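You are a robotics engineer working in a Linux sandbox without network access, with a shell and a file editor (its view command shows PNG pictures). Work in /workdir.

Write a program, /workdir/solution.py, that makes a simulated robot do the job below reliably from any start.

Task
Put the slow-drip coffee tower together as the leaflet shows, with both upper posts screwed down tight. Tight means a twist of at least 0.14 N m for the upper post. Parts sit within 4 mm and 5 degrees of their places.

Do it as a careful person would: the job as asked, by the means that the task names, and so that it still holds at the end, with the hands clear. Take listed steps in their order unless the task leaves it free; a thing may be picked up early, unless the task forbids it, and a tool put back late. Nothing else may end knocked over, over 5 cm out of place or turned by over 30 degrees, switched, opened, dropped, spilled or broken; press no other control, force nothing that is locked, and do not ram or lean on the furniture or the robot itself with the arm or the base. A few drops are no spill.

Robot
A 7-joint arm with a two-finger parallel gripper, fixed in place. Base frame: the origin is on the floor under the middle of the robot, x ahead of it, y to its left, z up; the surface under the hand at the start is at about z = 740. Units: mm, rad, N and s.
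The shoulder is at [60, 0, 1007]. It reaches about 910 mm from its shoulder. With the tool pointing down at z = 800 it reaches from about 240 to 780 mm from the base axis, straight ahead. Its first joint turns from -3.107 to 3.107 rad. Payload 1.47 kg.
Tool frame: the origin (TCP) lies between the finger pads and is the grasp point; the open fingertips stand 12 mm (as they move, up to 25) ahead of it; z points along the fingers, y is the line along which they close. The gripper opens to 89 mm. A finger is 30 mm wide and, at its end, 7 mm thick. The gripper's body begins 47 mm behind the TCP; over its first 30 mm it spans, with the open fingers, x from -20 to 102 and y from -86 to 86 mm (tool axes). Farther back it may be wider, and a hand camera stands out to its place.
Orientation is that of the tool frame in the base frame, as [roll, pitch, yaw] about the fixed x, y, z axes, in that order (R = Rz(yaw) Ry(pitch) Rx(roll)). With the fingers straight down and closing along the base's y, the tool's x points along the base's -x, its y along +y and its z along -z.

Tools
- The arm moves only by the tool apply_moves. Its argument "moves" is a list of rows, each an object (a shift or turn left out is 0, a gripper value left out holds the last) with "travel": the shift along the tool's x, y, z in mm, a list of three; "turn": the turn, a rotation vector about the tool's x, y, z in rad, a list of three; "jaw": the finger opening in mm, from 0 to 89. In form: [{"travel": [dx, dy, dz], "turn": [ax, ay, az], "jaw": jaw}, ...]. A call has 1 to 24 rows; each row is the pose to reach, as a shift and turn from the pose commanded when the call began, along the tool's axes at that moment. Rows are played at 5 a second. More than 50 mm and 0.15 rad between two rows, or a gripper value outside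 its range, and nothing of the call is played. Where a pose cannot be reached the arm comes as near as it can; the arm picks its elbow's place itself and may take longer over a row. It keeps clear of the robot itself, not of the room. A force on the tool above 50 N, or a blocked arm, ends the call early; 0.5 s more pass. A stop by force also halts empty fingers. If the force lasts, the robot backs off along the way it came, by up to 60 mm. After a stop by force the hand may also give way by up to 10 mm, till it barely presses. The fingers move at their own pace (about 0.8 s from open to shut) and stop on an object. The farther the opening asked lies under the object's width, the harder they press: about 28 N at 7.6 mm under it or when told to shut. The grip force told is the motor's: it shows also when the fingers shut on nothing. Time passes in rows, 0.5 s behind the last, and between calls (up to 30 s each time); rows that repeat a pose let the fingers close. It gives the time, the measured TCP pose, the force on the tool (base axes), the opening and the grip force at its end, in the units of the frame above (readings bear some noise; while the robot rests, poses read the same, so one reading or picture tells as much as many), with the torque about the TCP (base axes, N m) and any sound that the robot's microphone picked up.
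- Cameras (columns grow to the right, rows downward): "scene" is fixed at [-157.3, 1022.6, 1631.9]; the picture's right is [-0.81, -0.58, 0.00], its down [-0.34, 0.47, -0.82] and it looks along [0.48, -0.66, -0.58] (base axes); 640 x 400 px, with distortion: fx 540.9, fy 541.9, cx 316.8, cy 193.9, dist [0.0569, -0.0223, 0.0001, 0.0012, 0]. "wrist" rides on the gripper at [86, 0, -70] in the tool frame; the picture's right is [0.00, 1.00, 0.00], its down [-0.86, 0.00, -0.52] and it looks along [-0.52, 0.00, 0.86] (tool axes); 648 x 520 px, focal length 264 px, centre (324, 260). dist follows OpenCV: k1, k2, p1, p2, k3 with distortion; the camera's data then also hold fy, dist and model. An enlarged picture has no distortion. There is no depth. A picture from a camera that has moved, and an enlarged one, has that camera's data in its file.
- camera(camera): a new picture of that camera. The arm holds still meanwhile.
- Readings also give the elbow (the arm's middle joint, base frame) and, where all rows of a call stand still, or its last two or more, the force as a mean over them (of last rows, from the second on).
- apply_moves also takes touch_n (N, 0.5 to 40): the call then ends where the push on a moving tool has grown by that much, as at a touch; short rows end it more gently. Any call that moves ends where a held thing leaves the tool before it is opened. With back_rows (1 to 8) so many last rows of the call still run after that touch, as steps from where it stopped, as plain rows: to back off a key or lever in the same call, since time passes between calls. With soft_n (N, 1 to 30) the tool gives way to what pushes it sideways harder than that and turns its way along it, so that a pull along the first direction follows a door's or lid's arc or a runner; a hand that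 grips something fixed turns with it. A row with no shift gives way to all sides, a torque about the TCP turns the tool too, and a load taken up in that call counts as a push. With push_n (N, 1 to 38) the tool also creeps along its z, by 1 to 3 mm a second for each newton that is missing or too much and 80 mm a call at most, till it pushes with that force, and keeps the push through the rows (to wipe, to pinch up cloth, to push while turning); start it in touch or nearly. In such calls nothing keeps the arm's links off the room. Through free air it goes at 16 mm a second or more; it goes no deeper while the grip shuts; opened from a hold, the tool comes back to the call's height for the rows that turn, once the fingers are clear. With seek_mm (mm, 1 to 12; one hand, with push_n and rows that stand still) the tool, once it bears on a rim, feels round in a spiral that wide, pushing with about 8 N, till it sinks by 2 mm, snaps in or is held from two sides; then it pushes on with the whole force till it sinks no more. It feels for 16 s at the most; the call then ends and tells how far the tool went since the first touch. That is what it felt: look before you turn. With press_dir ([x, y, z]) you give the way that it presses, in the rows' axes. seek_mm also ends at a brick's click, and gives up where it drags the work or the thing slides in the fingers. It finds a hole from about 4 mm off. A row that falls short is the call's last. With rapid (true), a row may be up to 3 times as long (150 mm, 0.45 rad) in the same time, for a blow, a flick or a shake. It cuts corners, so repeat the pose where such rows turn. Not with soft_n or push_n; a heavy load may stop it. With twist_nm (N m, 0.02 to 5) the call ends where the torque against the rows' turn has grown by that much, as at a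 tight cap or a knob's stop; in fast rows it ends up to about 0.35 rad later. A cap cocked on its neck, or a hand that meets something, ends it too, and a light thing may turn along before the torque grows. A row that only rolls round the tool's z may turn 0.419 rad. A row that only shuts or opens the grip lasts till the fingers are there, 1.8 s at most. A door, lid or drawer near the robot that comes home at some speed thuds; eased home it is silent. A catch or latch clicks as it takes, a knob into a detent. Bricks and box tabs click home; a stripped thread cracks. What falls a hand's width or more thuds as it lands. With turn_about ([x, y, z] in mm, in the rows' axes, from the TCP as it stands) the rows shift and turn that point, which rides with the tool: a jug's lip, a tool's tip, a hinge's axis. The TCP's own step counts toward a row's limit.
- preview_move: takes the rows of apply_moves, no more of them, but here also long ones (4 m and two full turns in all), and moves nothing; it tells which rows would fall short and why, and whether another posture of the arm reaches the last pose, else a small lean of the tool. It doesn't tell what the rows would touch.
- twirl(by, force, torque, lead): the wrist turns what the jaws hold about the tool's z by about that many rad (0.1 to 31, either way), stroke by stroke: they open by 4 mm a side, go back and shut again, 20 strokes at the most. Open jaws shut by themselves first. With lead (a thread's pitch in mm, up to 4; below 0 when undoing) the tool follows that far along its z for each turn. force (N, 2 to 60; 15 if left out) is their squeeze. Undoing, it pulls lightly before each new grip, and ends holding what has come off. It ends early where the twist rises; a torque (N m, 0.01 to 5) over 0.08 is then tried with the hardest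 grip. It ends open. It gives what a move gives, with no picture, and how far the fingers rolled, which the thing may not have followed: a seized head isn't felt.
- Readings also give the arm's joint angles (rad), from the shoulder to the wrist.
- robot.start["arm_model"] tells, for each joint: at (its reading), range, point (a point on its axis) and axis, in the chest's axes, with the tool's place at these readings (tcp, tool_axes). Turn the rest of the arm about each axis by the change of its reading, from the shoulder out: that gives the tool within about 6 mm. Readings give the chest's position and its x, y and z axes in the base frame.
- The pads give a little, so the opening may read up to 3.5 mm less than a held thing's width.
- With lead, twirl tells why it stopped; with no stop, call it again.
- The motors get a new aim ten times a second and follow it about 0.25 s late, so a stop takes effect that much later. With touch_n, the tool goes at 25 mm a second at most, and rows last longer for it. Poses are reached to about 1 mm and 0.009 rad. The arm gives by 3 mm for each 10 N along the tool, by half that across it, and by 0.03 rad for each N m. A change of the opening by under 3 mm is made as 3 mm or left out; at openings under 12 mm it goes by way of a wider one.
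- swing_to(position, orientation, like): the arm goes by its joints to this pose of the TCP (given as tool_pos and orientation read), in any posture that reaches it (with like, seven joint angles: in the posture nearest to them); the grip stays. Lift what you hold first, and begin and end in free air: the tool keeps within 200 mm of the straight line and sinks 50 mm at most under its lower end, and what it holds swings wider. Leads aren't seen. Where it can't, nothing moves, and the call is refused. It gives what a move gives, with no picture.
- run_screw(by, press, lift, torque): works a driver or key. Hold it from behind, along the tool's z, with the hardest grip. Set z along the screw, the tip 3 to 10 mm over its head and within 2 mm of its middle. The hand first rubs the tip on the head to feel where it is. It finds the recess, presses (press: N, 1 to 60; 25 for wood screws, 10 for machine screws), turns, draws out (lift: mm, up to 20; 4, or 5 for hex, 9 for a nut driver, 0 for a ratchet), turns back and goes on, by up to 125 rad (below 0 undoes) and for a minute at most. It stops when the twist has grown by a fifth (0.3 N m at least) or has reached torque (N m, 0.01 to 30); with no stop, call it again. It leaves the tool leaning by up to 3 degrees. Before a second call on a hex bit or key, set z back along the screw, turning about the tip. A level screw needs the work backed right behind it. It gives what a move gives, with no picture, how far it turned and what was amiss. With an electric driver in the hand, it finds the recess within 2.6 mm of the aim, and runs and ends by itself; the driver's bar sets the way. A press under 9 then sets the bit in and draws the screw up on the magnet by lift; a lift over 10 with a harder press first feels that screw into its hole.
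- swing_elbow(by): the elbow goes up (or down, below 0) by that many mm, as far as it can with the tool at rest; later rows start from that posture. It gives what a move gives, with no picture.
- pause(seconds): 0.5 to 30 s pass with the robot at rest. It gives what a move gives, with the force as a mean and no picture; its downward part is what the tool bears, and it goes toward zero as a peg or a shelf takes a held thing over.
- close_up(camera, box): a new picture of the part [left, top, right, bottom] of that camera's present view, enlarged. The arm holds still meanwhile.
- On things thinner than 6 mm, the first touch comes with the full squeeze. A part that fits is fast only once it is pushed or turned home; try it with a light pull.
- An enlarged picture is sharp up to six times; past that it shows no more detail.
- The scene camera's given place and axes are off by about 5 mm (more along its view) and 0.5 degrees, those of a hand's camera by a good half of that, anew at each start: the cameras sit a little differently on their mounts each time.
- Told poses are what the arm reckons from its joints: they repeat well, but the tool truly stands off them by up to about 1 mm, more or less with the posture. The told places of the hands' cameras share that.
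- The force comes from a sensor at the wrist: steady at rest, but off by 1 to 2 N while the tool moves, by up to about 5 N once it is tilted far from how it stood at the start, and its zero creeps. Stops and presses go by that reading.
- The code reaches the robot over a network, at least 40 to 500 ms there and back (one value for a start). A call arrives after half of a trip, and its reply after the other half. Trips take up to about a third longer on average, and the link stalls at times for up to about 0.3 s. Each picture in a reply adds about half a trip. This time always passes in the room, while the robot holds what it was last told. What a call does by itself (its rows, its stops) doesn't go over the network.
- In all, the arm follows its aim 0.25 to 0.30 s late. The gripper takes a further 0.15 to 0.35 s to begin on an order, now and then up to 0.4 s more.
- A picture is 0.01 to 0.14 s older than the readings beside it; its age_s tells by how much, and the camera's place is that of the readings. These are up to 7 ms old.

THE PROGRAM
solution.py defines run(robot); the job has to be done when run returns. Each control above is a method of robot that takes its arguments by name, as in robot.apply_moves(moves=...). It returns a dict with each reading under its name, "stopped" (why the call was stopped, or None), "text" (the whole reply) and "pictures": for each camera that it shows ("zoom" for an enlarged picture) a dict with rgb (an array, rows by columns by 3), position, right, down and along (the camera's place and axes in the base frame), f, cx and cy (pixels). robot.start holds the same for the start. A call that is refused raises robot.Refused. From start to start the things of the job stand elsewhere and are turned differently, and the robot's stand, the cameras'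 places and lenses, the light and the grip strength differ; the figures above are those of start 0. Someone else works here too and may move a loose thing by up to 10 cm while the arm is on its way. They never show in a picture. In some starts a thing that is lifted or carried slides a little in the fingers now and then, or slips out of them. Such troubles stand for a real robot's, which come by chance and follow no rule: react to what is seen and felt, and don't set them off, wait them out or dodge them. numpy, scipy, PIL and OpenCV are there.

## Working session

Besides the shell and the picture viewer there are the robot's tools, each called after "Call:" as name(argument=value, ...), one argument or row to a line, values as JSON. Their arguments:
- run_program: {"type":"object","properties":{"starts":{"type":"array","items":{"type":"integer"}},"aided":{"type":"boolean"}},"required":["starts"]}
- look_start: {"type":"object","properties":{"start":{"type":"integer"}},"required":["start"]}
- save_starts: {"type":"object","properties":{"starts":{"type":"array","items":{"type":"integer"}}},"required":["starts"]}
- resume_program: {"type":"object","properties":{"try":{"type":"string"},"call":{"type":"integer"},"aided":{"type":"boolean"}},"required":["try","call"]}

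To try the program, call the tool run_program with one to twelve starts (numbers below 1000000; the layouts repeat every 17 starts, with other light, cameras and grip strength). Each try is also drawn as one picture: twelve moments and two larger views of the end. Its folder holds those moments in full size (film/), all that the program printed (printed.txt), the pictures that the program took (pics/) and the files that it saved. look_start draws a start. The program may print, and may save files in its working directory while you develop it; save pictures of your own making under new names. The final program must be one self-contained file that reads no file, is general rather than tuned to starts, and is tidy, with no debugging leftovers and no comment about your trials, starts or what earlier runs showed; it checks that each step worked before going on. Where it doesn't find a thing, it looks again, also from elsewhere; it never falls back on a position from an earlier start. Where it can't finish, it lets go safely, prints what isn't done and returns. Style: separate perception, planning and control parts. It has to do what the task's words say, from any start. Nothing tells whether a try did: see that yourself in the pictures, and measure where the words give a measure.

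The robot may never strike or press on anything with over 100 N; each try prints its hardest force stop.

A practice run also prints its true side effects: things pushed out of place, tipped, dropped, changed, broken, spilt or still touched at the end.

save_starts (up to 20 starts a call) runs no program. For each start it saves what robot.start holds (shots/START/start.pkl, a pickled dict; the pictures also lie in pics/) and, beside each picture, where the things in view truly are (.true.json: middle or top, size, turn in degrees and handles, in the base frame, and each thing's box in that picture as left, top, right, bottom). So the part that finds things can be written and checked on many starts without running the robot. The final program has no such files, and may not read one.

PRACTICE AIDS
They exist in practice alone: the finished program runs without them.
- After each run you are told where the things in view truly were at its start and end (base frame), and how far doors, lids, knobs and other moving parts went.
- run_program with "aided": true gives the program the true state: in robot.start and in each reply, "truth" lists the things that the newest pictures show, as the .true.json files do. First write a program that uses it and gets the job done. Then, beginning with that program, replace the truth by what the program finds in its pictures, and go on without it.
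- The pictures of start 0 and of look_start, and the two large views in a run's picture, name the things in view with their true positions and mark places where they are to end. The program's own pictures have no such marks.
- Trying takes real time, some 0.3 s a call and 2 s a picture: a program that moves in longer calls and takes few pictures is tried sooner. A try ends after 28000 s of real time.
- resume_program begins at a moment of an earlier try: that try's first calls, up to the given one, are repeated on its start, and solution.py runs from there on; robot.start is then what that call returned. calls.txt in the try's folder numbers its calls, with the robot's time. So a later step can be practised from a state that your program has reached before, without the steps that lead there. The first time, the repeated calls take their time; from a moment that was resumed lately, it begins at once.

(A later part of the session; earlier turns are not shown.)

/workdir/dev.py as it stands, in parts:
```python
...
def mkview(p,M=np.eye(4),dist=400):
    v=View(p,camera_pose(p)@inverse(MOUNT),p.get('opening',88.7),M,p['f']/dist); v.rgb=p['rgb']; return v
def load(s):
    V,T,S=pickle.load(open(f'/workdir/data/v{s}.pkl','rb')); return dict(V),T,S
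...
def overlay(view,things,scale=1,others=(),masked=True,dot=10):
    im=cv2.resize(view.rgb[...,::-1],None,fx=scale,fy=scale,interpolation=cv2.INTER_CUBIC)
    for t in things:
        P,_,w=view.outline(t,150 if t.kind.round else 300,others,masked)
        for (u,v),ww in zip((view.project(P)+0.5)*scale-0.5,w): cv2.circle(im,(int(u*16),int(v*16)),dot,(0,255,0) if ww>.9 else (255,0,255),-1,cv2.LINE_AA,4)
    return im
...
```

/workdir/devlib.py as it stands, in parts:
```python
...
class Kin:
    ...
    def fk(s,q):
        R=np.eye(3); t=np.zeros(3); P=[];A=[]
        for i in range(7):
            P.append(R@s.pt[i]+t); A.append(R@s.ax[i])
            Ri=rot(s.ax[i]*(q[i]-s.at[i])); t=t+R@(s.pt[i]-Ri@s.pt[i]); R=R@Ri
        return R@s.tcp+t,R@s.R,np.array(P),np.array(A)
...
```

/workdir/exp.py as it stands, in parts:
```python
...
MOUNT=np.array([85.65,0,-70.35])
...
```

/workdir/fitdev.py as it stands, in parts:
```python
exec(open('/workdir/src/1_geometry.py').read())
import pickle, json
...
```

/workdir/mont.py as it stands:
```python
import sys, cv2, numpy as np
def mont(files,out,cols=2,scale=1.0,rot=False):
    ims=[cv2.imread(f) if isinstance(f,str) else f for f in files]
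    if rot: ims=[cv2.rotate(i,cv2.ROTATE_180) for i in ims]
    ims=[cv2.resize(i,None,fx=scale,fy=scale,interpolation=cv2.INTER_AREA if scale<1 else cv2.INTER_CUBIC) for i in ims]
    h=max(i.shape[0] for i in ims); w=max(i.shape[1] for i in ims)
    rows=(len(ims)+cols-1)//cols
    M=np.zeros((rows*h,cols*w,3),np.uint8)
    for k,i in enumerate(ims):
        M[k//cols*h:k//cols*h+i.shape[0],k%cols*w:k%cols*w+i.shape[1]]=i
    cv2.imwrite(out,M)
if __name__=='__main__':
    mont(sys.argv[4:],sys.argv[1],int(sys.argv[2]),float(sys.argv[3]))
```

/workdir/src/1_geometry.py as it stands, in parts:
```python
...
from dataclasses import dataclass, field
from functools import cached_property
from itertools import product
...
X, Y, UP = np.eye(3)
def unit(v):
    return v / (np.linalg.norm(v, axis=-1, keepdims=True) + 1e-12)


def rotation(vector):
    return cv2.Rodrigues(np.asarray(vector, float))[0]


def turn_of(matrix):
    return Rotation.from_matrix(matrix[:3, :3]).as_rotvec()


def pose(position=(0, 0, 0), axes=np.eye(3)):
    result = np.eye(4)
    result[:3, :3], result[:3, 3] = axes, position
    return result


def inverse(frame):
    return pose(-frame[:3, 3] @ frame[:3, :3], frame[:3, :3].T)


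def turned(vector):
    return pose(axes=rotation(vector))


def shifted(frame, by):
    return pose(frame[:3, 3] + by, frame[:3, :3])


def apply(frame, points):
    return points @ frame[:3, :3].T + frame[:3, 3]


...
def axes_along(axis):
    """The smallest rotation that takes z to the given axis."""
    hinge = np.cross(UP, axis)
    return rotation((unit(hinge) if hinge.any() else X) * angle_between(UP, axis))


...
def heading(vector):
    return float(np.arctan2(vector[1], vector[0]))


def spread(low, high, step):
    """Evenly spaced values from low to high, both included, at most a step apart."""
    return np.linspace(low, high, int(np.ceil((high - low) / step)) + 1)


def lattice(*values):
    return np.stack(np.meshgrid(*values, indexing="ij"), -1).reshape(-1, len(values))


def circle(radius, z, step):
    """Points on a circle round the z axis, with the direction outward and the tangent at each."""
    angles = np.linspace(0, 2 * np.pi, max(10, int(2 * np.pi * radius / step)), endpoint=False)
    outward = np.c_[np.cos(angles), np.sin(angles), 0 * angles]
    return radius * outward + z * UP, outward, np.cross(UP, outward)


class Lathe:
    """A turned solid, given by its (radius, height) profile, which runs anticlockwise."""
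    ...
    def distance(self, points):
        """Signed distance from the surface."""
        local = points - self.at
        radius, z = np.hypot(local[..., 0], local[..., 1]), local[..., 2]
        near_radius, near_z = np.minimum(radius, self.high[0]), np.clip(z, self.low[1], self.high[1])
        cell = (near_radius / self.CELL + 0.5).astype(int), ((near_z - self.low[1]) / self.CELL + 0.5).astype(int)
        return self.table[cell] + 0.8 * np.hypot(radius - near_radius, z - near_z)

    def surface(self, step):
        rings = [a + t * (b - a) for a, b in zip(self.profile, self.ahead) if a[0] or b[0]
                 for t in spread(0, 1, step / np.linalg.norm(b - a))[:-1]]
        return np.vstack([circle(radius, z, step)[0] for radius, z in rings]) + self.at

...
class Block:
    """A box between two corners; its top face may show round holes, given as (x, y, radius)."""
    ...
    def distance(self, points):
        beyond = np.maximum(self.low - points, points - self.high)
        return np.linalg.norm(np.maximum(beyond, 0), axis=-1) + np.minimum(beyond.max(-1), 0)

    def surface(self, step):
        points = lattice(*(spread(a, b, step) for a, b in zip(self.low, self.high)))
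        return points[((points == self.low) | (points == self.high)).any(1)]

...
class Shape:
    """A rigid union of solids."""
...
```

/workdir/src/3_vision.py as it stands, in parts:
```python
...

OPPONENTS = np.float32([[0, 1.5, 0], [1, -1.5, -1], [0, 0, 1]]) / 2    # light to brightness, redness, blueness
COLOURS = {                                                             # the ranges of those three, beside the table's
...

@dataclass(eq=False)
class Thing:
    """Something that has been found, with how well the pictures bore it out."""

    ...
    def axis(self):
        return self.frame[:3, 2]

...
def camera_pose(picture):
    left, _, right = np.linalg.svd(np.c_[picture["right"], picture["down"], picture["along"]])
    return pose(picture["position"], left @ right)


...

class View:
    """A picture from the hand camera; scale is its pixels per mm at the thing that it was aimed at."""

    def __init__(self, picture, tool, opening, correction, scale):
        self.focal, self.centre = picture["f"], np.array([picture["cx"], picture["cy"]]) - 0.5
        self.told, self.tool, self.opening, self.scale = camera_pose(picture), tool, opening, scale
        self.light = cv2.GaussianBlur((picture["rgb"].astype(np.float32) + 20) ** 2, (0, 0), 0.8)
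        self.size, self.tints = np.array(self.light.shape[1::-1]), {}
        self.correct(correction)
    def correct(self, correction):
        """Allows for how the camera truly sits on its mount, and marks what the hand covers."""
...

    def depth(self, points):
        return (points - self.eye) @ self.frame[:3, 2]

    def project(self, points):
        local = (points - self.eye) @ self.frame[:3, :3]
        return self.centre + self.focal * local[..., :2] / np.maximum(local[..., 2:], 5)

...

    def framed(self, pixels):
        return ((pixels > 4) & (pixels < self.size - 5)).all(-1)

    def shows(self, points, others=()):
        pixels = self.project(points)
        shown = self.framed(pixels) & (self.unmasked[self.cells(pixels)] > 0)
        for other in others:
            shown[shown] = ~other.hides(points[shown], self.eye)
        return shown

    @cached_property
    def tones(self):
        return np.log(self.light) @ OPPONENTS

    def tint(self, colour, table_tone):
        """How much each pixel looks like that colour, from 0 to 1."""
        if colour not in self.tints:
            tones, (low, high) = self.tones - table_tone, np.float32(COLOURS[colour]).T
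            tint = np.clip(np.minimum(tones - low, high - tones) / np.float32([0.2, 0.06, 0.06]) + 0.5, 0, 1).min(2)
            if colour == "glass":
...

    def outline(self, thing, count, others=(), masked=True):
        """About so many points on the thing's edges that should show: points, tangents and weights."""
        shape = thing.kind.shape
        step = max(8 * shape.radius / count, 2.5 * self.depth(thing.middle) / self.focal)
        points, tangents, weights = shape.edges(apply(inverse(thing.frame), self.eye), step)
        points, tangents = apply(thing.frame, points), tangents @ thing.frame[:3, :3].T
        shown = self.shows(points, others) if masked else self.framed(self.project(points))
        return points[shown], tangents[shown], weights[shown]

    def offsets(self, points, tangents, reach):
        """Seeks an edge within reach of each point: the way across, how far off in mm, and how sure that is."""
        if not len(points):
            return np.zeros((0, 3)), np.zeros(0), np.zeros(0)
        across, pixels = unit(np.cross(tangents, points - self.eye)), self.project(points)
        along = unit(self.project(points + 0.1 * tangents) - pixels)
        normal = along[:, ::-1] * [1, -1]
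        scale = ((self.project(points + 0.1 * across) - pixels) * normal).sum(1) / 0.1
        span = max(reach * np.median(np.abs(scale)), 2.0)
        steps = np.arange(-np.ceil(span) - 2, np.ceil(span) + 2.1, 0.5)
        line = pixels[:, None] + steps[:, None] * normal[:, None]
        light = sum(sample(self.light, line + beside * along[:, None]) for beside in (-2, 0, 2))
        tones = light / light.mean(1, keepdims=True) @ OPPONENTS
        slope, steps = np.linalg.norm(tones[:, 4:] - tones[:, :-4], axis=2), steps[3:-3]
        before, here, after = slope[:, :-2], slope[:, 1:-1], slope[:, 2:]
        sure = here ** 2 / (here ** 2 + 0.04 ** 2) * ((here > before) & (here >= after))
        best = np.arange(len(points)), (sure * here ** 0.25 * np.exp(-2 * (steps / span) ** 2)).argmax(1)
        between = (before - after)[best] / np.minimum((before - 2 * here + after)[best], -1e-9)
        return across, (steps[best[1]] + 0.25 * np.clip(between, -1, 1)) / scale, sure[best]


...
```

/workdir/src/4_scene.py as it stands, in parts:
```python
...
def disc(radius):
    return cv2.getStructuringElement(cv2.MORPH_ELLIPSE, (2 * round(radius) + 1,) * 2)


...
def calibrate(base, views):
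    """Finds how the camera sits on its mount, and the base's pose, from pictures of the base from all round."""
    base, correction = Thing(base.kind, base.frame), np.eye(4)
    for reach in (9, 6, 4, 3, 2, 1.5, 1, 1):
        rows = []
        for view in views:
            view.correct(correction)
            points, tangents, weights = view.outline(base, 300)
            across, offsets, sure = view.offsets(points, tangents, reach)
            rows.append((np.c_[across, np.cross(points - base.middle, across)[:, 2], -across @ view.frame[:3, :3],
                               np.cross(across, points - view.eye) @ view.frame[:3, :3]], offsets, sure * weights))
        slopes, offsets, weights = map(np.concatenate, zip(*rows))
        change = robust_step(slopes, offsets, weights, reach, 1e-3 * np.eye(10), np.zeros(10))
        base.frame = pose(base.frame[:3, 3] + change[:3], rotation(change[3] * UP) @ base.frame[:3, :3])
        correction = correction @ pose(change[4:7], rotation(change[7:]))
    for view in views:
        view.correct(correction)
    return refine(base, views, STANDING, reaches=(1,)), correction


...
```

```bash
cd /workdir && cat > src/2_kit.py <<'EOF'


# ======================================================================================
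# The kit and the hand
# ======================================================================================

PLATE, LOWER_POST, UPPER_POST, STUD, SHELF_THICKNESS = 12.0, 86.0, 86.0, 20.0, 8.0
LOWER_SHELF_TOP = LOWER_POST + SHELF_THICKNESS
UPPER_SHELF_TOP = LOWER_SHELF_TOP + UPPER_POST + SHELF_THICKNESS
POST_PITCH, BREWER_PITCH = 108.0, 45.0
BOARD_TOP, RAIL_TOP, HOLDER_TOP = 10.0, 18.0, 28.0
HOLDERS, PEG = [(0, -73), (85, -73), (85, -143)], (-85, -73)    # on a board, from the middle of its shelf


@dataclass(frozen=True, eq=False)
class Kind:
    """A kind of part. Its frame lies in the middle of its foot, with z up its axis."""

    name: str
    shape: Shape
    colour: str
    grips: tuple = ()               # where the fingers may take it: (width, from this height, to this height)
    entry: float = 0.0              # how far it and its seat overlap once it is home
    round: bool = True
    spout: bool = False
    rests: tuple = (0, BOARD_TOP)   # how high above the table its foot may be when it stands upright


def lathe(*profile, clear=False):
    return Shape(Lathe(profile, clear=clear), step=2.0)


def spouted(name, shape, colour, grips, spout):
    return Kind(name, shape, colour, grips, spout, spout=True, rests=(0, BOARD_TOP, HOLDER_TOP - spout))


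def post_profile(radius, foot, shoulder):
    top = shoulder + STUD
    return [(0, foot), (radius, foot), (radius, shoulder), (4, shoulder), (4, top - 2.5), (2.7, top), (0, top)]


def in_pairs(profile, pitch):
    return [Lathe(profile, side * pitch * X) for side in (-1, 1)]


def base_solids():
    ring = [(23, PLATE), (28, PLATE), (28, PLATE + 6), (24.5, PLATE + 6), (23, PLATE + 4)]
    return [Block((-129.7, -49.7, 0.5), (129.7, 49.7, PLATE - 0.5)),
            *in_pairs(post_profile(9, PLATE, LOWER_POST), POST_PITCH), *in_pairs(ring, BREWER_PITCH)]


def shelf_shape():
    holes = [(side * x, 0, radius) for side in (-1, 1) for x, radius in ((POST_PITCH, 4.75), (BREWER_PITCH, 6.5))]
    return Shape(Block((-125, -25, 0), (125, 25, SHELF_THICKNESS), holes))


def board_shape(hand):
    """A parts board with its rails and holders; its frame lies on the table under the middle of its shelf."""
    holder = [(6.5, BOARD_TOP), (12, BOARD_TOP), (12, HOLDER_TOP), (6.5, HOLDER_TOP)]
    return Shape(Block((-130, -248, 0), (130, 32, BOARD_TOP)),
                 *(Block((x - 4, -28, BOARD_TOP), (x + 4, 28, RAIL_TOP)) for x in (-80, 80)),
                 *(Lathe(holder, (hand * x, y, 0)) for x, y in HOLDERS))


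BASE = Kind("base", Shape(*base_solids()), "slate", round=False, rests=(0,))
STAND = Kind("stand", Shape(*in_pairs(post_profile(10, LOWER_SHELF_TOP, LOWER_SHELF_TOP + UPPER_POST), POST_PITCH),
                            *base_solids()), "slate", round=False, rests=(0,))
BOARDS = {Kind("board", board_shape(hand), "wood", round=False, rests=(0,)): hand for hand in (-1, 1)}
SHELF = Kind("shelf", shelf_shape(), "walnut", ((50, 0, SHELF_THICKNESS),), STUD, round=False,
             rests=(0, BOARD_TOP, RAIL_TOP))
POST = Kind("post", lathe(*post_profile(10, 0, UPPER_POST)), "walnut", ((20, 40, UPPER_POST),), 12)
SERVER = Kind("server", lathe((0, 0), (22, 0), (22, 6.5), (27, 11), (27, 45), (24, 45), (24, 11), (0, 11), clear=True),
              "glass", ((54, 11, 45),), 6)
FUNNEL = Kind("funnel", lathe((5, 0), (21, 0), (23, 2.5), (23, 7), (28, 7), (28, 18), (5, 4)),
              "white", ((56, 7, 18),), 7)
SPREADER = Kind("spreader", lathe((0, 0), (17, 0), (18, 1.5), (18, 5), (6, 5), (6, 25), (5, 26), (0, 26)),
                "steel", ((12, 5, 25),), 12)
FINIAL = Kind("finial", lathe((5.5, 0), (10, 0), (10, 14), (7.6, 20), (2, 25), (0, 25), (0, 13), (4.5, 13), (4.5, 1.5)),
              "brass", ((20, 0, 14),), 12)
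LID = Kind("lid", lathe((0, 0), (13.8, 0), (16, 3), (16, 7), (21, 7), (21, 10), (13, 13), (6, 13), (7.5, 16), (7.5, 26),
                        (5.5, 28), (0, 28)), "walnut", ((15, 16, 26),), 7)
CYLINDER = spouted("cylinder", Shape(
    Lathe([(0, 0), (4, 0), (6, 3), (6, 16), (22, 16), (22, 68), (19, 68), (19, 19), (0, 19)], clear=True),
    Lathe([(0, 19), (19, 19), (19, 56), (0, 56)]), step=2.0), "grounds", ((44, 16, 68),), 16)
VALVE = spouted("valve", lathe((0, 0), (4, 0), (6, 3), (6, 16), (12, 16), (12.3, 34), (8, 34), (6.5, 32), (6.5, 21),
                               (0, 21)), "brass", ((24.6, 18, 34),), 16)
GLOBE = spouted("globe", lathe((0, 0), (4, 0), (6, 3), (6, 12), (12, 12), (21, 19), (26, 28), (27.5, 38), (25, 48),
                               (20, 56), (20, 68), (17, 68), (17, 55), (24, 38), (10, 15), (0, 15)),
                "teal", ((40, 56, 68), (55, 30, 44)), 12)
PARTS = (SHELF, POST, GLOBE, FUNNEL, LID, CYLINDER, SERVER, SPREADER, VALVE, FINIAL)    # the plainest to see first


@dataclass(frozen=True, eq=False)
class Step:
    """One part of the leaflet: where its foot goes in the base's frame, and the step whose part bears it."""

    kind: Kind
    along: float
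    height: float
    support: "Step" = None


def leaflet():
    def pair(kind, pitch, height, supports=(None, None)):
        return [Step(kind, side * pitch, height, support) for side, support in zip((-1, 1), supports)]

    servers = pair(SERVER, BREWER_PITCH, PLATE)
    funnels = pair(FUNNEL, BREWER_PITCH, PLATE + 45 - FUNNEL.entry, servers)
    lower_shelf = [Step(SHELF, 0, LOWER_POST)]
    posts = pair(POST, POST_PITCH, LOWER_SHELF_TOP)
    cylinders = pair(CYLINDER, BREWER_PITCH, LOWER_SHELF_TOP - CYLINDER.entry, 2 * lower_shelf)
    spreaders = pair(SPREADER, BREWER_PITCH, cylinders[0].height + 56, cylinders)
    upper_shelf = [Step(SHELF, 0, LOWER_SHELF_TOP + UPPER_POST)]
    valves = pair(VALVE, BREWER_PITCH, UPPER_SHELF_TOP - VALVE.entry, 2 * upper_shelf)
    finials = pair(FINIAL, POST_PITCH, UPPER_SHELF_TOP, posts)
    globes = pair(GLOBE, BREWER_PITCH, valves[0].height + 34 - GLOBE.entry, valves)
    lids = pair(LID, BREWER_PITCH, globes[0].height + 68 - LID.entry, globes)
    return [servers, funnels, lower_shelf, posts, cylinders, spreaders, upper_shelf, valves, finials, globes, lids]


WIDEST_OPENING = 89.0


def fingertip(opening):
    """How far the fingertips stand ahead of the TCP: each finger swings on a 55 mm link."""
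    return np.sqrt(55.0 ** 2 - (opening / 2 - 9) ** 2) - 30


def finger_blocks(opening):
    """Plate, backing and knuckle of both fingers, in the tool frame."""
    layers = [(15, 0, 7, -40, 0), (8, 7, 14, -42, -8.3), (13, 2, 26, -62, -38)]
    tip, blocks = fingertip(opening), []
    for side, (half, inner, outer, back, front) in product((-1, 1), layers):
        near, far = sorted(side * (opening / 2 + y) for y in (inner, outer))
        blocks.append(Block((-half, near, tip + back), (half, far, tip + front)))
    return blocks


def body_blocks(opening):
    """Linkage, palm, housing, camera with its strut, connector and wrist, in the tool frame."""
    links = 58 + 29 * opening / WIDEST_OPENING
    return [Block((-14, -links, -95), (14, links, -42)), Block((-24, -46, -75), (24, 46, -46)),
            Block((-41, -54, -140), (41, 54, -62)), Block((68, -17, -100), (108, 17, -54)),
            Block((30, -17, -135), (95, 17, -82)), Block((-62, -22, -115), (-35, 22, -76)),
            Block((-50, -50, -215), (50, 50, -135))]


@cache
def hand_points(opening):
    return np.vstack([block.surface(3.0) for block in finger_blocks(opening)]
                     + [block.surface(8.0) for block in body_blocks(opening)])
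EOF
sed -i 's/^from functools import cached_property/from functools import cache, cached_property/' src/1_geometry.py
python3 - <<'EOF'
s=open('/workdir/src/3_vision.py').read()
a=s.index("class View:"); b=s.index("    def depth(self")
s=s[:a]+'''class Sight:
    """Where things fall in a picture of the hand camera, and which of them show."""

    def __init__(self, frame, focal, centre, size, tool, opening):
        self.focal, self.centre, self.size, self.tool, self.opening = focal, centre, size, tool, opening
        self.stand_at(frame)

    def stand_at(self, frame):
        self.frame, self.eye = frame, frame[:3, 3]
        self.unmasked = np.ones(self.size[::-1], np.uint8)
        for block in finger_blocks(self.opening) + body_blocks(self.opening)[:2]:
            self.paint_out(self.unmasked, apply(self.tool, lattice(*zip(block.low - 0.8, block.high + 0.8))))

    def paint_out(self, image, points):
        cv2.fillConvexPoly(image, cv2.convexHull(self.project(points).astype(np.int32)), 0)

'''+s[b:]
a=s.index("    def outline(self"); b=s.index("    def offsets(self")
outline=s[a:b]; s=s[:a]+s[b:]
outline=outline.replace(", masked=True","").replace("self.shows(points, others) if masked else self.framed(self.project(points))","self.shows(points, others)")
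s=s.replace('''    def framed(self, pixels):
        return ((pixels > 4) & (pixels < self.size - 5)).all(-1)

''','').replace("shown = self.framed(pixels) & (","shown = ((pixels > 4) & (pixels < self.size - 5)).all(-1) & (")
s=s.replace('''    @cached_property
    def tones(self):''',outline+'''
class View(Sight):
    """A picture from the hand camera; scale is its pixels per mm at the spot that it was aimed at."""

    def __init__(self, picture, mount, correction, opening, aim):
        self.told, self.aim, self.tints = camera_pose(picture), aim, {}
        self.light = cv2.GaussianBlur((picture["rgb"].astype(np.float32) + 20) ** 2, (0, 0), 0.8)
        super().__init__(self.told @ correction, picture["f"], np.array([picture["cx"], picture["cy"]]) - 0.5,
                         np.array(self.light.shape[1::-1]), self.told @ inverse(mount), opening)
        self.scale = self.focal / self.depth(aim)

    @cached_property
    def tones(self):''')
s=s.replace("OPPONENTS = ","@dataclass(eq=False)\nclass XX: pass\nOPPONENTS = ").replace("@dataclass(eq=False)\nclass XX: pass\n","")
open('/workdir/src/3_vision.py','w').write(s)
s=open('/workdir/src/4_scene.py').read()
s=s.replace("view.correct(correction)","view.stand_at(view.told @ correction)")
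open('/workdir/src/4_scene.py','w').write(s)
s=open('/workdir/dev.py').read()
s=s.replace("v=View(p,camera_pose(p)@inverse(MOUNT),p.get('opening',88.7),M,p['f']/dist)","v=View(p,MOUNT,M,p.get('opening',88.7),p['aim'] if 'aim' in p else np.array(p['position'])+dist*np.array(p['along']))")
s=s.replace("others,masked)","others)")
open('/workdir/dev.py','w').write(s)
EOF
sed -n 1,140p src/3_vision.py; python3 - <<'EOF'
import sys; sys.path.insert(0,'/workdir')
from devlib import *
import pickle
S=pickle.load(open('/workdir/data/v0.pkl','rb'))[2]; k=Kin(S)
for q4 in (0,.2,.4,.5,.6,.7,.8,1,1.5): p,R,P,A=k.fk([0,0,0,q4,0,1.2,0]); print(q4,np.linalg.norm(P[5]-P[1]).round(),P[3].round(),P[5].round(),P[6].round(),p.round(),R[:,2].round(2))
EOF
```

```text
# ======================================================================================
# Perception: pictures, and fitting shapes to them
# ======================================================================================

OPPONENTS = np.float32([[0, 1.5, 0], [1, -1.5, -1], [0, 0, 1]]) / 2    # light to brightness, redness, blueness
COLOURS = {                                                             # the ranges of those three, beside the table's
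    "wood": [(-0.55, 0.5), (-0.17, 0.2), (-0.15, 0.1)], "glass": [(-0.5, 0.4), (-0.3, 0.1), (-0.15, 0.1)],
    "white": [(0.05, 2), (-0.45, -0.1), (0.13, 0.45)], "steel": [(-0.6, 2), (-0.45, -0.08), (0.14, 0.45)],
    "slate": [(-2, -0.45), (-0.42, -0.1), (0.18, 0.45)], "grounds": [(-1.5, -0.35), (-0.15, 0.08), (0.06, 0.26)],
    "walnut": [(-1.5, -0.3), (0.03, 0.33), (-0.08, 0.2)], "teal": [(-2, 0.3), (-2, -0.33), (0, 0.6)],
    "brass": [(-2, 2), (-0.4, 0.7), (-2, -0.2)]}


@dataclass(eq=False)
class Thing:
    """Something that has been found, with how well the pictures bore it out."""

    kind: Kind
    frame: np.ndarray
    score: float = 0.0

    @property
    def middle(self):
        return apply(self.frame, self.kind.shape.middle)

    @property
    def axis(self):
        return self.frame[:3, 2]

    @property
    def points(self):
        return apply(self.frame, self.kind.shape.points)

    def distance(self, points):
        return self.kind.shape.distance(apply(inverse(self.frame), points))

    def hides(self, points, eye):
        local, eye = apply(inverse(self.frame), points), apply(inverse(self.frame), eye)
        shape, hidden = self.kind.shape, np.zeros(len(points), bool)
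        rays, offsets = unit(eye - local), shape.middle - local
        passing = (np.linalg.norm(np.cross(offsets, rays), axis=1) < shape.radius) & (
            (offsets * rays).sum(1) > -shape.radius)
        if passing.any():
            hidden[passing] = shape.hides(local[passing], eye)
        return hidden


def camera_pose(picture):
    left, _, right = np.linalg.svd(np.c_[picture["right"], picture["down"], picture["along"]])
    return pose(picture["position"], left @ right)


def sample(image, pixels):
    pixels = pixels.astype(np.float32)
    return cv2.remap(image, pixels[..., 0], pixels[..., 1], cv2.INTER_LINEAR, borderMode=cv2.BORDER_REPLICATE)


class Sight:
    """Where things fall in a picture of the hand camera, and which of them show."""

    def __init__(self, frame, focal, centre, size, tool, opening):
        self.focal, self.centre, self.size, self.tool, self.opening = focal, centre, size, tool, opening
        self.stand_at(frame)

    def stand_at(self, frame):
        self.frame, self.eye = frame, frame[:3, 3]
        self.unmasked = np.ones(self.size[::-1], np.uint8)
        for block in finger_blocks(self.opening) + body_blocks(self.opening)[:2]:
            self.paint_out(self.unmasked, apply(self.tool, lattice(*zip(block.low - 0.8, block.high + 0.8))))

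    def paint_out(self, image, points):
        cv2.fillConvexPoly(image, cv2.convexHull(self.project(points).astype(np.int32)), 0)

    def depth(self, points):
        return (points - self.eye) @ self.frame[:3, 2]

    def project(self, points):
        local = (points - self.eye) @ self.frame[:3, :3]
        return self.centre + self.focal * local[..., :2] / np.maximum(local[..., 2:], 5)

    def cells(self, pixels):
        """Row and column indices, kept inside the picture."""
        whole = np.clip(pixels + 0.5, 0, self.size - 1).astype(int)
        return whole[..., 1], whole[..., 0]

    def shows(self, points, others=()):
        pixels = self.project(points)
        shown = ((pixels > 4) & (pixels < self.size - 5)).all(-1) & (self.unmasked[self.cells(pixels)] > 0)
        for other in others:
            shown[shown] = ~other.hides(points[shown], self.eye)
        return shown

    def outline(self, thing, count, others=()):
        """About so many points on the thing's edges that should show: points, tangents and weights."""
        shape = thing.kind.shape
        step = max(8 * shape.radius / count, 2.5 * self.depth(thing.middle) / self.focal)
        points, tangents, weights = shape.edges(apply(inverse(thing.frame), self.eye), step)
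        points, tangents = apply(thing.frame, points), tangents @ thing.frame[:3, :3].T
        shown = self.shows(points, others)
        return points[shown], tangents[shown], weights[shown]


class View(Sight):
    """A picture from the hand camera; scale is its pixels per mm at the spot that it was aimed at."""

    def __init__(self, picture, mount, correction, opening, aim):
        self.told, self.aim, self.tints = camera_pose(picture), aim, {}
        self.light = cv2.GaussianBlur((picture["rgb"].astype(np.float32) + 20) ** 2, (0, 0), 0.8)
        super().__init__(self.told @ correction, picture["f"], np.array([picture["cx"], picture["cy"]]) - 0.5,
                         np.array(self.light.shape[1::-1]), self.told @ inverse(mount), opening)
        self.scale = self.focal / self.depth(aim)

    @cached_property
    def tones(self):
        return np.log(self.light) @ OPPONENTS

    def tint(self, colour, table_tone):
        """How much each pixel looks like that colour, from 0 to 1."""
        if colour not in self.tints:
            tones, (low, high) = self.tones - table_tone, np.float32(COLOURS[colour]).T
            tint = np.clip(np.minimum(tones - low, high - tones) / np.float32([0.2, 0.06, 0.06]) + 0.5, 0, 1).min(2)
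            if colour == "glass":
                redness, around = cv2.blur(np.minimum(tones[..., 1], 0.05), (5, 5)), int(75 * self.scale)
                dip = cv2.morphologyEx(redness, cv2.MORPH_BLACKHAT, np.ones((around, around), np.uint8))
                tint *= np.clip((dip - 0.02) / 0.06, 0, 1)
            self.tints[colour] = tint * self.unmasked
        return self.tints[colour]

    @cached_property
    def grain(self):
        """The direction of the edges near each pixel as a complex number of twice its angle, up to 1 in size."""
        slope = (cv2.Sobel(self.tones, -1, 1, 0) + 1j * cv2.Sobel(self.tones, -1, 0, 1)) / 8
        moments = np.dstack([(slope ** 2).sum(2).real, (slope ** 2).sum(2).imag, (np.abs(slope) ** 2).sum(2)])
        along, across, energy = cv2.split(cv2.GaussianBlur(moments, (0, 0), max(1.0, 0.9 * self.scale)))
        return -(along + 1j * across) / (energy + 0.0004 / max(1.0, self.scale)) * self.unmasked

    def offsets(self, points, tangents, reach):
        """Seeks an edge within reach of each point: the way across, how far off in mm, and how sure that is."""
0 636.0 [ 112.   -0. 1300.] [  35.   -0. 1642.] [  98.   -0. 1748.] [ 237.   -0. 1803.] [ 0.93 -0.    0.36]
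0.2 646.0 [ 112.   -0. 1300.] [ 104.   -0. 1651.] [ 187.   -0. 1742.] [ 335.   -0. 1768.] [ 0.99 -0.    0.17]
0.4 649.0 [ 112.   -0. 1300.] [ 174.   -0. 1646.] [ 274.   -0. 1719.] [ 423.   -0. 1714.] [ 1.   -0.   -0.03]
0.5 648.0 [ 112.   -0. 1300.] [ 209.   -0. 1638.] [ 315.   -0. 1700.] [ 463.   -0. 1681.] [ 0.99 -0.   -0.13]
0.6 646.0 [ 112.   -0. 1300.] [ 242.   -0. 1626.] [ 354.   -0. 1678.] [ 499.   -0. 1644.] [ 0.97 -0.   -0.23]
0.7 642.0 [ 112.   -0. 1300.] [ 274.   -0. 1612.] [ 390.   -0. 1652.] [ 532.   -0. 1604.] [ 0.95 -0.   -0.32]
0.8 636.0 [ 112.   -0. 1300.] [ 304.   -0. 1594.] [ 424.   -0. 1623.] [ 560.   -0. 1560.] [ 0.91 -0.   -0.42]
1 620.0 [ 112.   -0. 1300.] [ 359.   -0. 1550.] [ 482.   -0. 1555.] [ 603.   -0. 1466.] [ 0.81 -0.   -0.59]
1.5 554.0 [ 112.   -0. 1300.] [ 449.   -0. 1401.] [ 559.   -0. 1346.] [ 623.   -0. 1211.] [ 0.43 -0.   -0.9 ]
```

```bash
cd /workdir && ls src && cat > src/5_planning.py <<'EOF'


# ======================================================================================
# Planning: reach, room, grasps and routes
# ======================================================================================

STEP_SHIFT, STEP_TURN = 36.0, 0.125     # between two poses of a path
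TIGHT, ROOMY = 1.5, 20.0                # the least clearance at a grasp or a seat, and on the way between them


def line(start, end, shift=STEP_SHIFT, turn=STEP_TURN):
    """Poses along the straight way from start to end, the start left out."""
    travel, twist = end[:3, 3] - start[:3, 3], turn_of(end @ inverse(start))
    count = max(1, int(np.ceil(max(np.linalg.norm(travel) / shift, np.linalg.norm(twist) / turn))))
    return [pose(start[:3, 3] + t * travel, rotation(t * twist) @ start[:3, :3]) for t in np.arange(1, count + 1) / count]


def backed_off(tool, distance):
    return shifted(tool, -distance * tool[:3, 2])


class Kinematics:
    """The arm's joints, with the elbow kept in the upright plane through the shoulder."""

    FREE_JOINTS = [0, 1, 3, 4, 5, 6]

    def __init__(self, start):
        model, chest = start["arm_model"], pose(start["chest position"], np.array(start["chest axes"]).T)
        self.zero, self.home = np.array(model["at"]), tool_pose(start)
        self.pivots, self.axes = apply(chest, np.array(model["point"])), unit(model["axis"] @ chest[:3, :3].T)
        self.low, self.high = (np.array(model["range"]) + [0.2, -0.2]).T
        self.low[[1, 3]], self.high[3] = (-1.3, 0.7), 2.85
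        self.shoulder = self.pivots[1]

    def forward(self, joints):
        """The tool's pose, and a point on each joint's axis with the direction of that axis."""
        frame, pivots, axes = np.eye(4), [], []
        for pivot, axis, angle in zip(self.pivots, self.axes, joints - self.zero):
            pivots.append(apply(frame, pivot))
            axes.append(frame[:3, :3] @ axis)
            turn = rotation(axis * angle)
            frame = frame @ pose(pivot - turn @ pivot, turn)
        return frame @ self.home, np.array(pivots), np.array(axes)

    def solve(self, tool, near=None):
        """Joint angles for a pose of the tool, or None if it is out of reach."""
        if near is None:
            near = np.array([heading(backed_off(tool, 200)[:3, 3] - self.shoulder), 0.1, 0, 1.6, 0, 1.3, 0])
            offset = inverse(self.forward(near)[0]) @ tool
            near[6] = np.arctan2(offset[1, 0] - offset[0, 1], offset[0, 0] + offset[1, 1])
        joints = np.clip(near, self.low, self.high)
        for _ in range(25):
            reached, pivots, axes = self.forward(joints)
            error = np.r_[(tool - reached)[:3, 3] / 300, cv2.Rodrigues(tool[:3, :3] @ reached[:3, :3].T)[0][:, 0]]
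            if np.abs(error).max() < 1e-3:
                return joints
            slopes = np.c_[np.cross(axes, reached[:3, 3] - pivots) / 300, axes][self.FREE_JOINTS]
            change = slopes @ np.linalg.solve(slopes.T @ slopes + 1e-3 * np.eye(6), error)
            joints[self.FREE_JOINTS] += change / max(1.0, 2 * np.abs(change).max())
            joints = np.clip(joints, self.low, self.high)
        return None

    def underside(self, joints):
        """Points under the forearm and the wrist."""
        elbow, _, wrist, flange = self.forward(joints)[1][3:]
        spine = np.vstack([np.linspace(elbow, wrist, 12), np.linspace(wrist, flange, 5)])
        return (spine[:, None] + np.vstack([circle(55, -30, 25)[0], circle(25, -62, 25)[0]])).reshape(-1, 3)


class Terrain:
    """The height of whatever is on and round the table, as seen from above."""

    CELL, MARGINS = 1.5, (TIGHT, 3.0, 5.0, 8.0, 13.0, ROOMY)
    CORNER, SIZE = np.array([-100, -800]), np.array([800, 1200])

    def __init__(self, table, things):
        self.heights = np.full(self.SIZE, table.height, np.float32)
        for points in [table.surroundings] + [thing.points for thing in things]:
            np.maximum.at(self.heights, self.cells(points), points[:, 2])
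        self.heights = cv2.morphologyEx(self.heights, cv2.MORPH_CLOSE, np.ones((3, 3), np.uint8))
        self.grown, heights, done = {}, self.heights, 0
        for margin in self.MARGINS:
            heights = cv2.dilate(heights, disc(round(margin / self.CELL) - done))
            self.grown[margin], done = heights + margin, round(margin / self.CELL)

    def cells(self, points):
        whole = np.clip((points[..., :2] - self.CORNER) / self.CELL + 0.5, 0, self.SIZE - 1).astype(int)
        return whole[..., 0], whole[..., 1]

    def room(self, points):
        """The widest of the margins that all these points keep, or 0."""
        cells, kept = self.cells(points), 0.0
        for margin in self.MARGINS:
            if (points[:, 2] < self.grown[margin][cells]).any():
                break
            kept = margin
        return kept


@dataclass(eq=False)
class Hold:
    """A way to have a part in the fingers."""

    kind: Kind
    frame: np.ndarray       # the part's pose in the tool frame
    width: float
    cost: float = 0.0

    @cached_property
    def points(self):
        return apply(self.frame, self.kind.shape.points)

    @property
    def depth(self):
        """How far the hand has to back off for the fingers to be clear of the part."""
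        return fingertip(self.width) - self.points[np.abs(self.points[:, 0]) < 30, 2].min() + 8

    def fits(self):
        """Whether the hand can slide onto the part and touch it with the pads alone."""
        hand = hand_points(self.width + 5)
        return all(self.kind.shape.distance(apply(inverse(self.frame), hand - back * UP)).min() > 1.7
                   for back in (0, 6, 12, 20))


@cache
def holds(kind):
    """The ways to hold a kind of part, the best first: square, deep and in the middle of the pads."""
    found = []
    offsets = (0, -7, 7, -11, 11) if kind.round else (0, -25, 25, -50, 50, -75, 75)
    for (width, low, high), degrees, offset in product(kind.grips, range(-90, 91, 15), offsets):
        pitch, tip = np.radians(degrees), fingertip(width)
        axes = rotation(pitch * Y) @ rotation(np.pi * Y)
        lowest = max(low, high - 30) if abs(degrees) < 50 else low
        for height, inset in product(spread(lowest + 3, high - 3, 12), (3.5, 7, 11, 17)):
            aside = offset * X if kind.round else axes @ (offset * X)
            hold = Hold(kind, pose(aside + (tip - inset) * UP - axes @ (height * UP + offset * X * 0), axes), width)
            strip = lattice([0] if kind.round else np.arange(-124, 125, 4), [0], np.arange(low + 0.25, high, 0.5))
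            x, _, z = apply(hold.frame, strip).T
            on_pad = (np.abs(x) < 13.5) & (z < tip - 1.2) & (z > tip - 38)
            contact = 0.5 * on_pad.sum() * (1 if kind.round else 0.3)
            if contact >= 6.5:
                hold.cost = (1.2 * abs(pitch) + 14 / min(contact, 24) + abs(x[on_pad].mean()) / 15
                             + abs(offset) / 40 * (not kind.round) + 0.3 * (width != kind.grips[0][0]))
                found.append(hold)
    found.sort(key=lambda hold: hold.cost)
    distinct = []
    for hold in found:
        if not any(np.abs(hold.frame - other.frame)[:3, :3].max() < 0.01 and hold.width == other.width
                   and np.linalg.norm((hold.frame - other.frame)[:3, 3]) < 1.8 for other in distinct) and hold.fits():
            distinct.append(hold)
    return distinct


@dataclass
class Stance:
    """A pose of the tool at a grasp or a seat, and how wide the fingers open there."""

    tool: np.ndarray
    opening: float
    cost: float


@dataclass
class Transfer:
    hold: Hold
    pick: Stance
    place: Stance

    @property
    def cost(self):
        return self.hold.cost + self.pick.cost + self.place.cost


class Planner:
    def __init__(self, kinematics):
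        self.kinematics = kinematics

    def reaches(self, tool, terrain):
        joints = self.kinematics.solve(tool)
        return joints is not None and terrain.room(self.kinematics.underside(joints)) >= 8

    def stance(self, frame, hold, terrain, rise, limit=np.inf):
        """The best stance for a part with this pose and hold, from which the hand can also rise so far."""
        if hold.kind.round:
            frame = pose(frame[:3, 3], axes_along(frame[:3, 2]))
            spins = heading(frame[:3, 2]) + np.arange(24) * np.pi / 12
            attitudes = [turned(spin * UP) for spin in spins]
        else:
            attitudes = [np.eye(4), turned(np.pi * UP)]
        options = []
        for attitude in attitudes:
            tool = frame @ attitude @ inverse(hold.frame)
            outward = unit((tool[:3, 3] - self.kinematics.shoulder) * [1, 1, 0])
            cost = 0.5 * (1 - tool[:3, 0] @ unit(outward + UP)) + (1 + tool[2, 2]) * (1.5 - outward @ tool[:3, 2])
            cost += abs(tool[2, 1])
            if tool[2, 2] < 0.05 and cost < limit:
                for gap, dearer in ((6, 0), (3.5, 0.6)):
                    hand = hand_points(hold.width + 2 * gap)
                    room = terrain.room(apply(tool, hand + (fingertip(hold.width) - fingertip(hold.width + 2 * gap)) * UP))
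                    room = room and min(room, terrain.room(apply(backed_off(tool, hold.depth), hand)))
                    if room:
                        options.append(Stance(tool, hold.width + 2 * gap, cost + dearer + 5 / room))
                    if room >= 8:
                        break
        for option in sorted(options, key=lambda option: option.cost):
            if option.cost < limit and all(self.reaches(tool, terrain) for tool in (
                    shifted(option.tool, rise * UP), option.tool, backed_off(option.tool, hold.depth))):
                return option
        return None

    def transfer(self, part, seat, terrain):
        """The best way to take a part to its seat, or None."""
        best, least = None, np.inf
        for hold in holds(part.kind):
            pick = self.stance(part.frame, hold, terrain, 22, least - hold.cost - 0.4)
            place = pick and self.stance(seat, hold, terrain, part.kind.entry + 12, least - hold.cost - pick.cost)
            if place:
                best = Transfer(hold, pick, place)
                least = best.cost
        return best

    def climb(self, tool, body, terrain):
        """Poses straight above the tool, drawn in where the arm is too short, with their joint angles."""
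        inward = unit((self.kinematics.shoulder - tool[:3, 3]) * [1, 1, 0])
        ladder, joints = [], None
        for _ in range(14):
            for draw in (0, 10, 22, 35):
                rung = shifted(tool, 25 * UP * bool(ladder) + draw * inward)
                joints = self.kinematics.solve(rung, ladder[-1][1] if ladder else None)
                if joints is not None and (not draw or not ladder or terrain.room(apply(rung, body)) >= 3):
                    break
            else:
                return ladder
            tool = rung
            ladder.append((tool, joints))
        return ladder

    def route(self, start, goal, body, terrain):
        """A path up from the start, over all that is in the way and down to the goal, or None."""
        up, down = self.climb(start, body, terrain), self.climb(goal, body, terrain)
        if not up or not down:
            return None
        clear = [next((k for k, (tool, _) in enumerate(ladder) if terrain.room(apply(tool, body)) >= ROOMY), None)
                 for ladder in (up, down)]
        if None in clear:
            return None
        for height in np.arange(0, 400, 25) + min(up[clear[0]][0][2, 3], down[clear[1]][0][2, 3]):
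            top = [max(first, sum(tool[2, 3] < height for tool, _ in ladder[:-1]))
                   for first, ladder in zip(clear, (up, down))]
            arc = self.arc(up[top[0]][1], down[top[1]][1], body, terrain)
            if arc is not None:
                rise, fall = ([tool for tool, _ in ladder[:k + 1]] for ladder, k in zip((up, down), top))
                return rise + arc + fall[::-1] + [goal]
        return None

    def arc(self, start, end, body, terrain):
        """The tool's poses as the joints turn evenly from start to end, or None if that way isn't clear."""
        poses = []
        for joints in np.linspace(start, end, 2 + int(np.abs(end - start) @ [40, 40, 0, 30, 12, 14, 9])):
            poses.append(self.kinematics.forward(joints)[0])
            if terrain.room(apply(poses[-1], body)) < ROOMY or terrain.room(self.kinematics.underside(joints)) < 8:
                return None
        return poses
EOF
python3 - <<'EOF'
s=open('/workdir/src/5_planning.py').read()
s=s.replace("axes @ (height * UP + offset * X * 0), axes)","height * axes[:, 2], axes)")
open('/workdir/src/5_planning.py','w').write(s)
s=open('/workdir/src/1_geometry.py').read()
s=s.replace('''def inverse(frame):''','''def tool_pose(reply):
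    return pose(reply["tool_pos"], Rotation.from_euler("xyz", reply["orientation"]).as_matrix())


def inverse(frame):''')
open('/workdir/src/1_geometry.py','w').write(s)
EOF
cat > t11.py <<'EOF'
from dev import *
for k in PARTS:
    t=time.time(); H=holds(k); h=H[0]; print(k.name,len(H),round(time.time()-t,1),h.frame[:3,3],'tip at',round(h.frame[2,3]-fingertip(h.width),1),round(h.cost,2),round(h.depth))
EOF
python3 t11.py
```

```text
1_geometry.py
2_kit.py
3_vision.py
4_scene.py
shelf 368 1.8 [-0.    0.   18.62] tip at -4.0 0.83 20
post 821 2.3 [-0.    0.   66.99] tip at 42.0 0.58 72
globe 460 1.2 [-0.    0.   79.39] tip at 55.5 1.22 20
funnel 356 0.6 [-0.    0.   24.61] tip at 3.0 1.27 23
lid 23 0.2 [-0.    0.   40.48] tip at 15.5 1.47 20
cylinder 803 2.6 [-0.    0.   47.44] tip at 24.0 0.58 52
server 683 1.4 [-0.    0.   40.97] tip at 19.0 0.58 34
spreader 127 0.3 [-0.    0.   32.92] tip at 8.0 0.88 26
valve 402 0.6 [-0.   0.  38.9] tip at 14.0 0.88 28
finial 398 0.6 [-0.    0.   20.99] tip at -4.0 1.0 37
```

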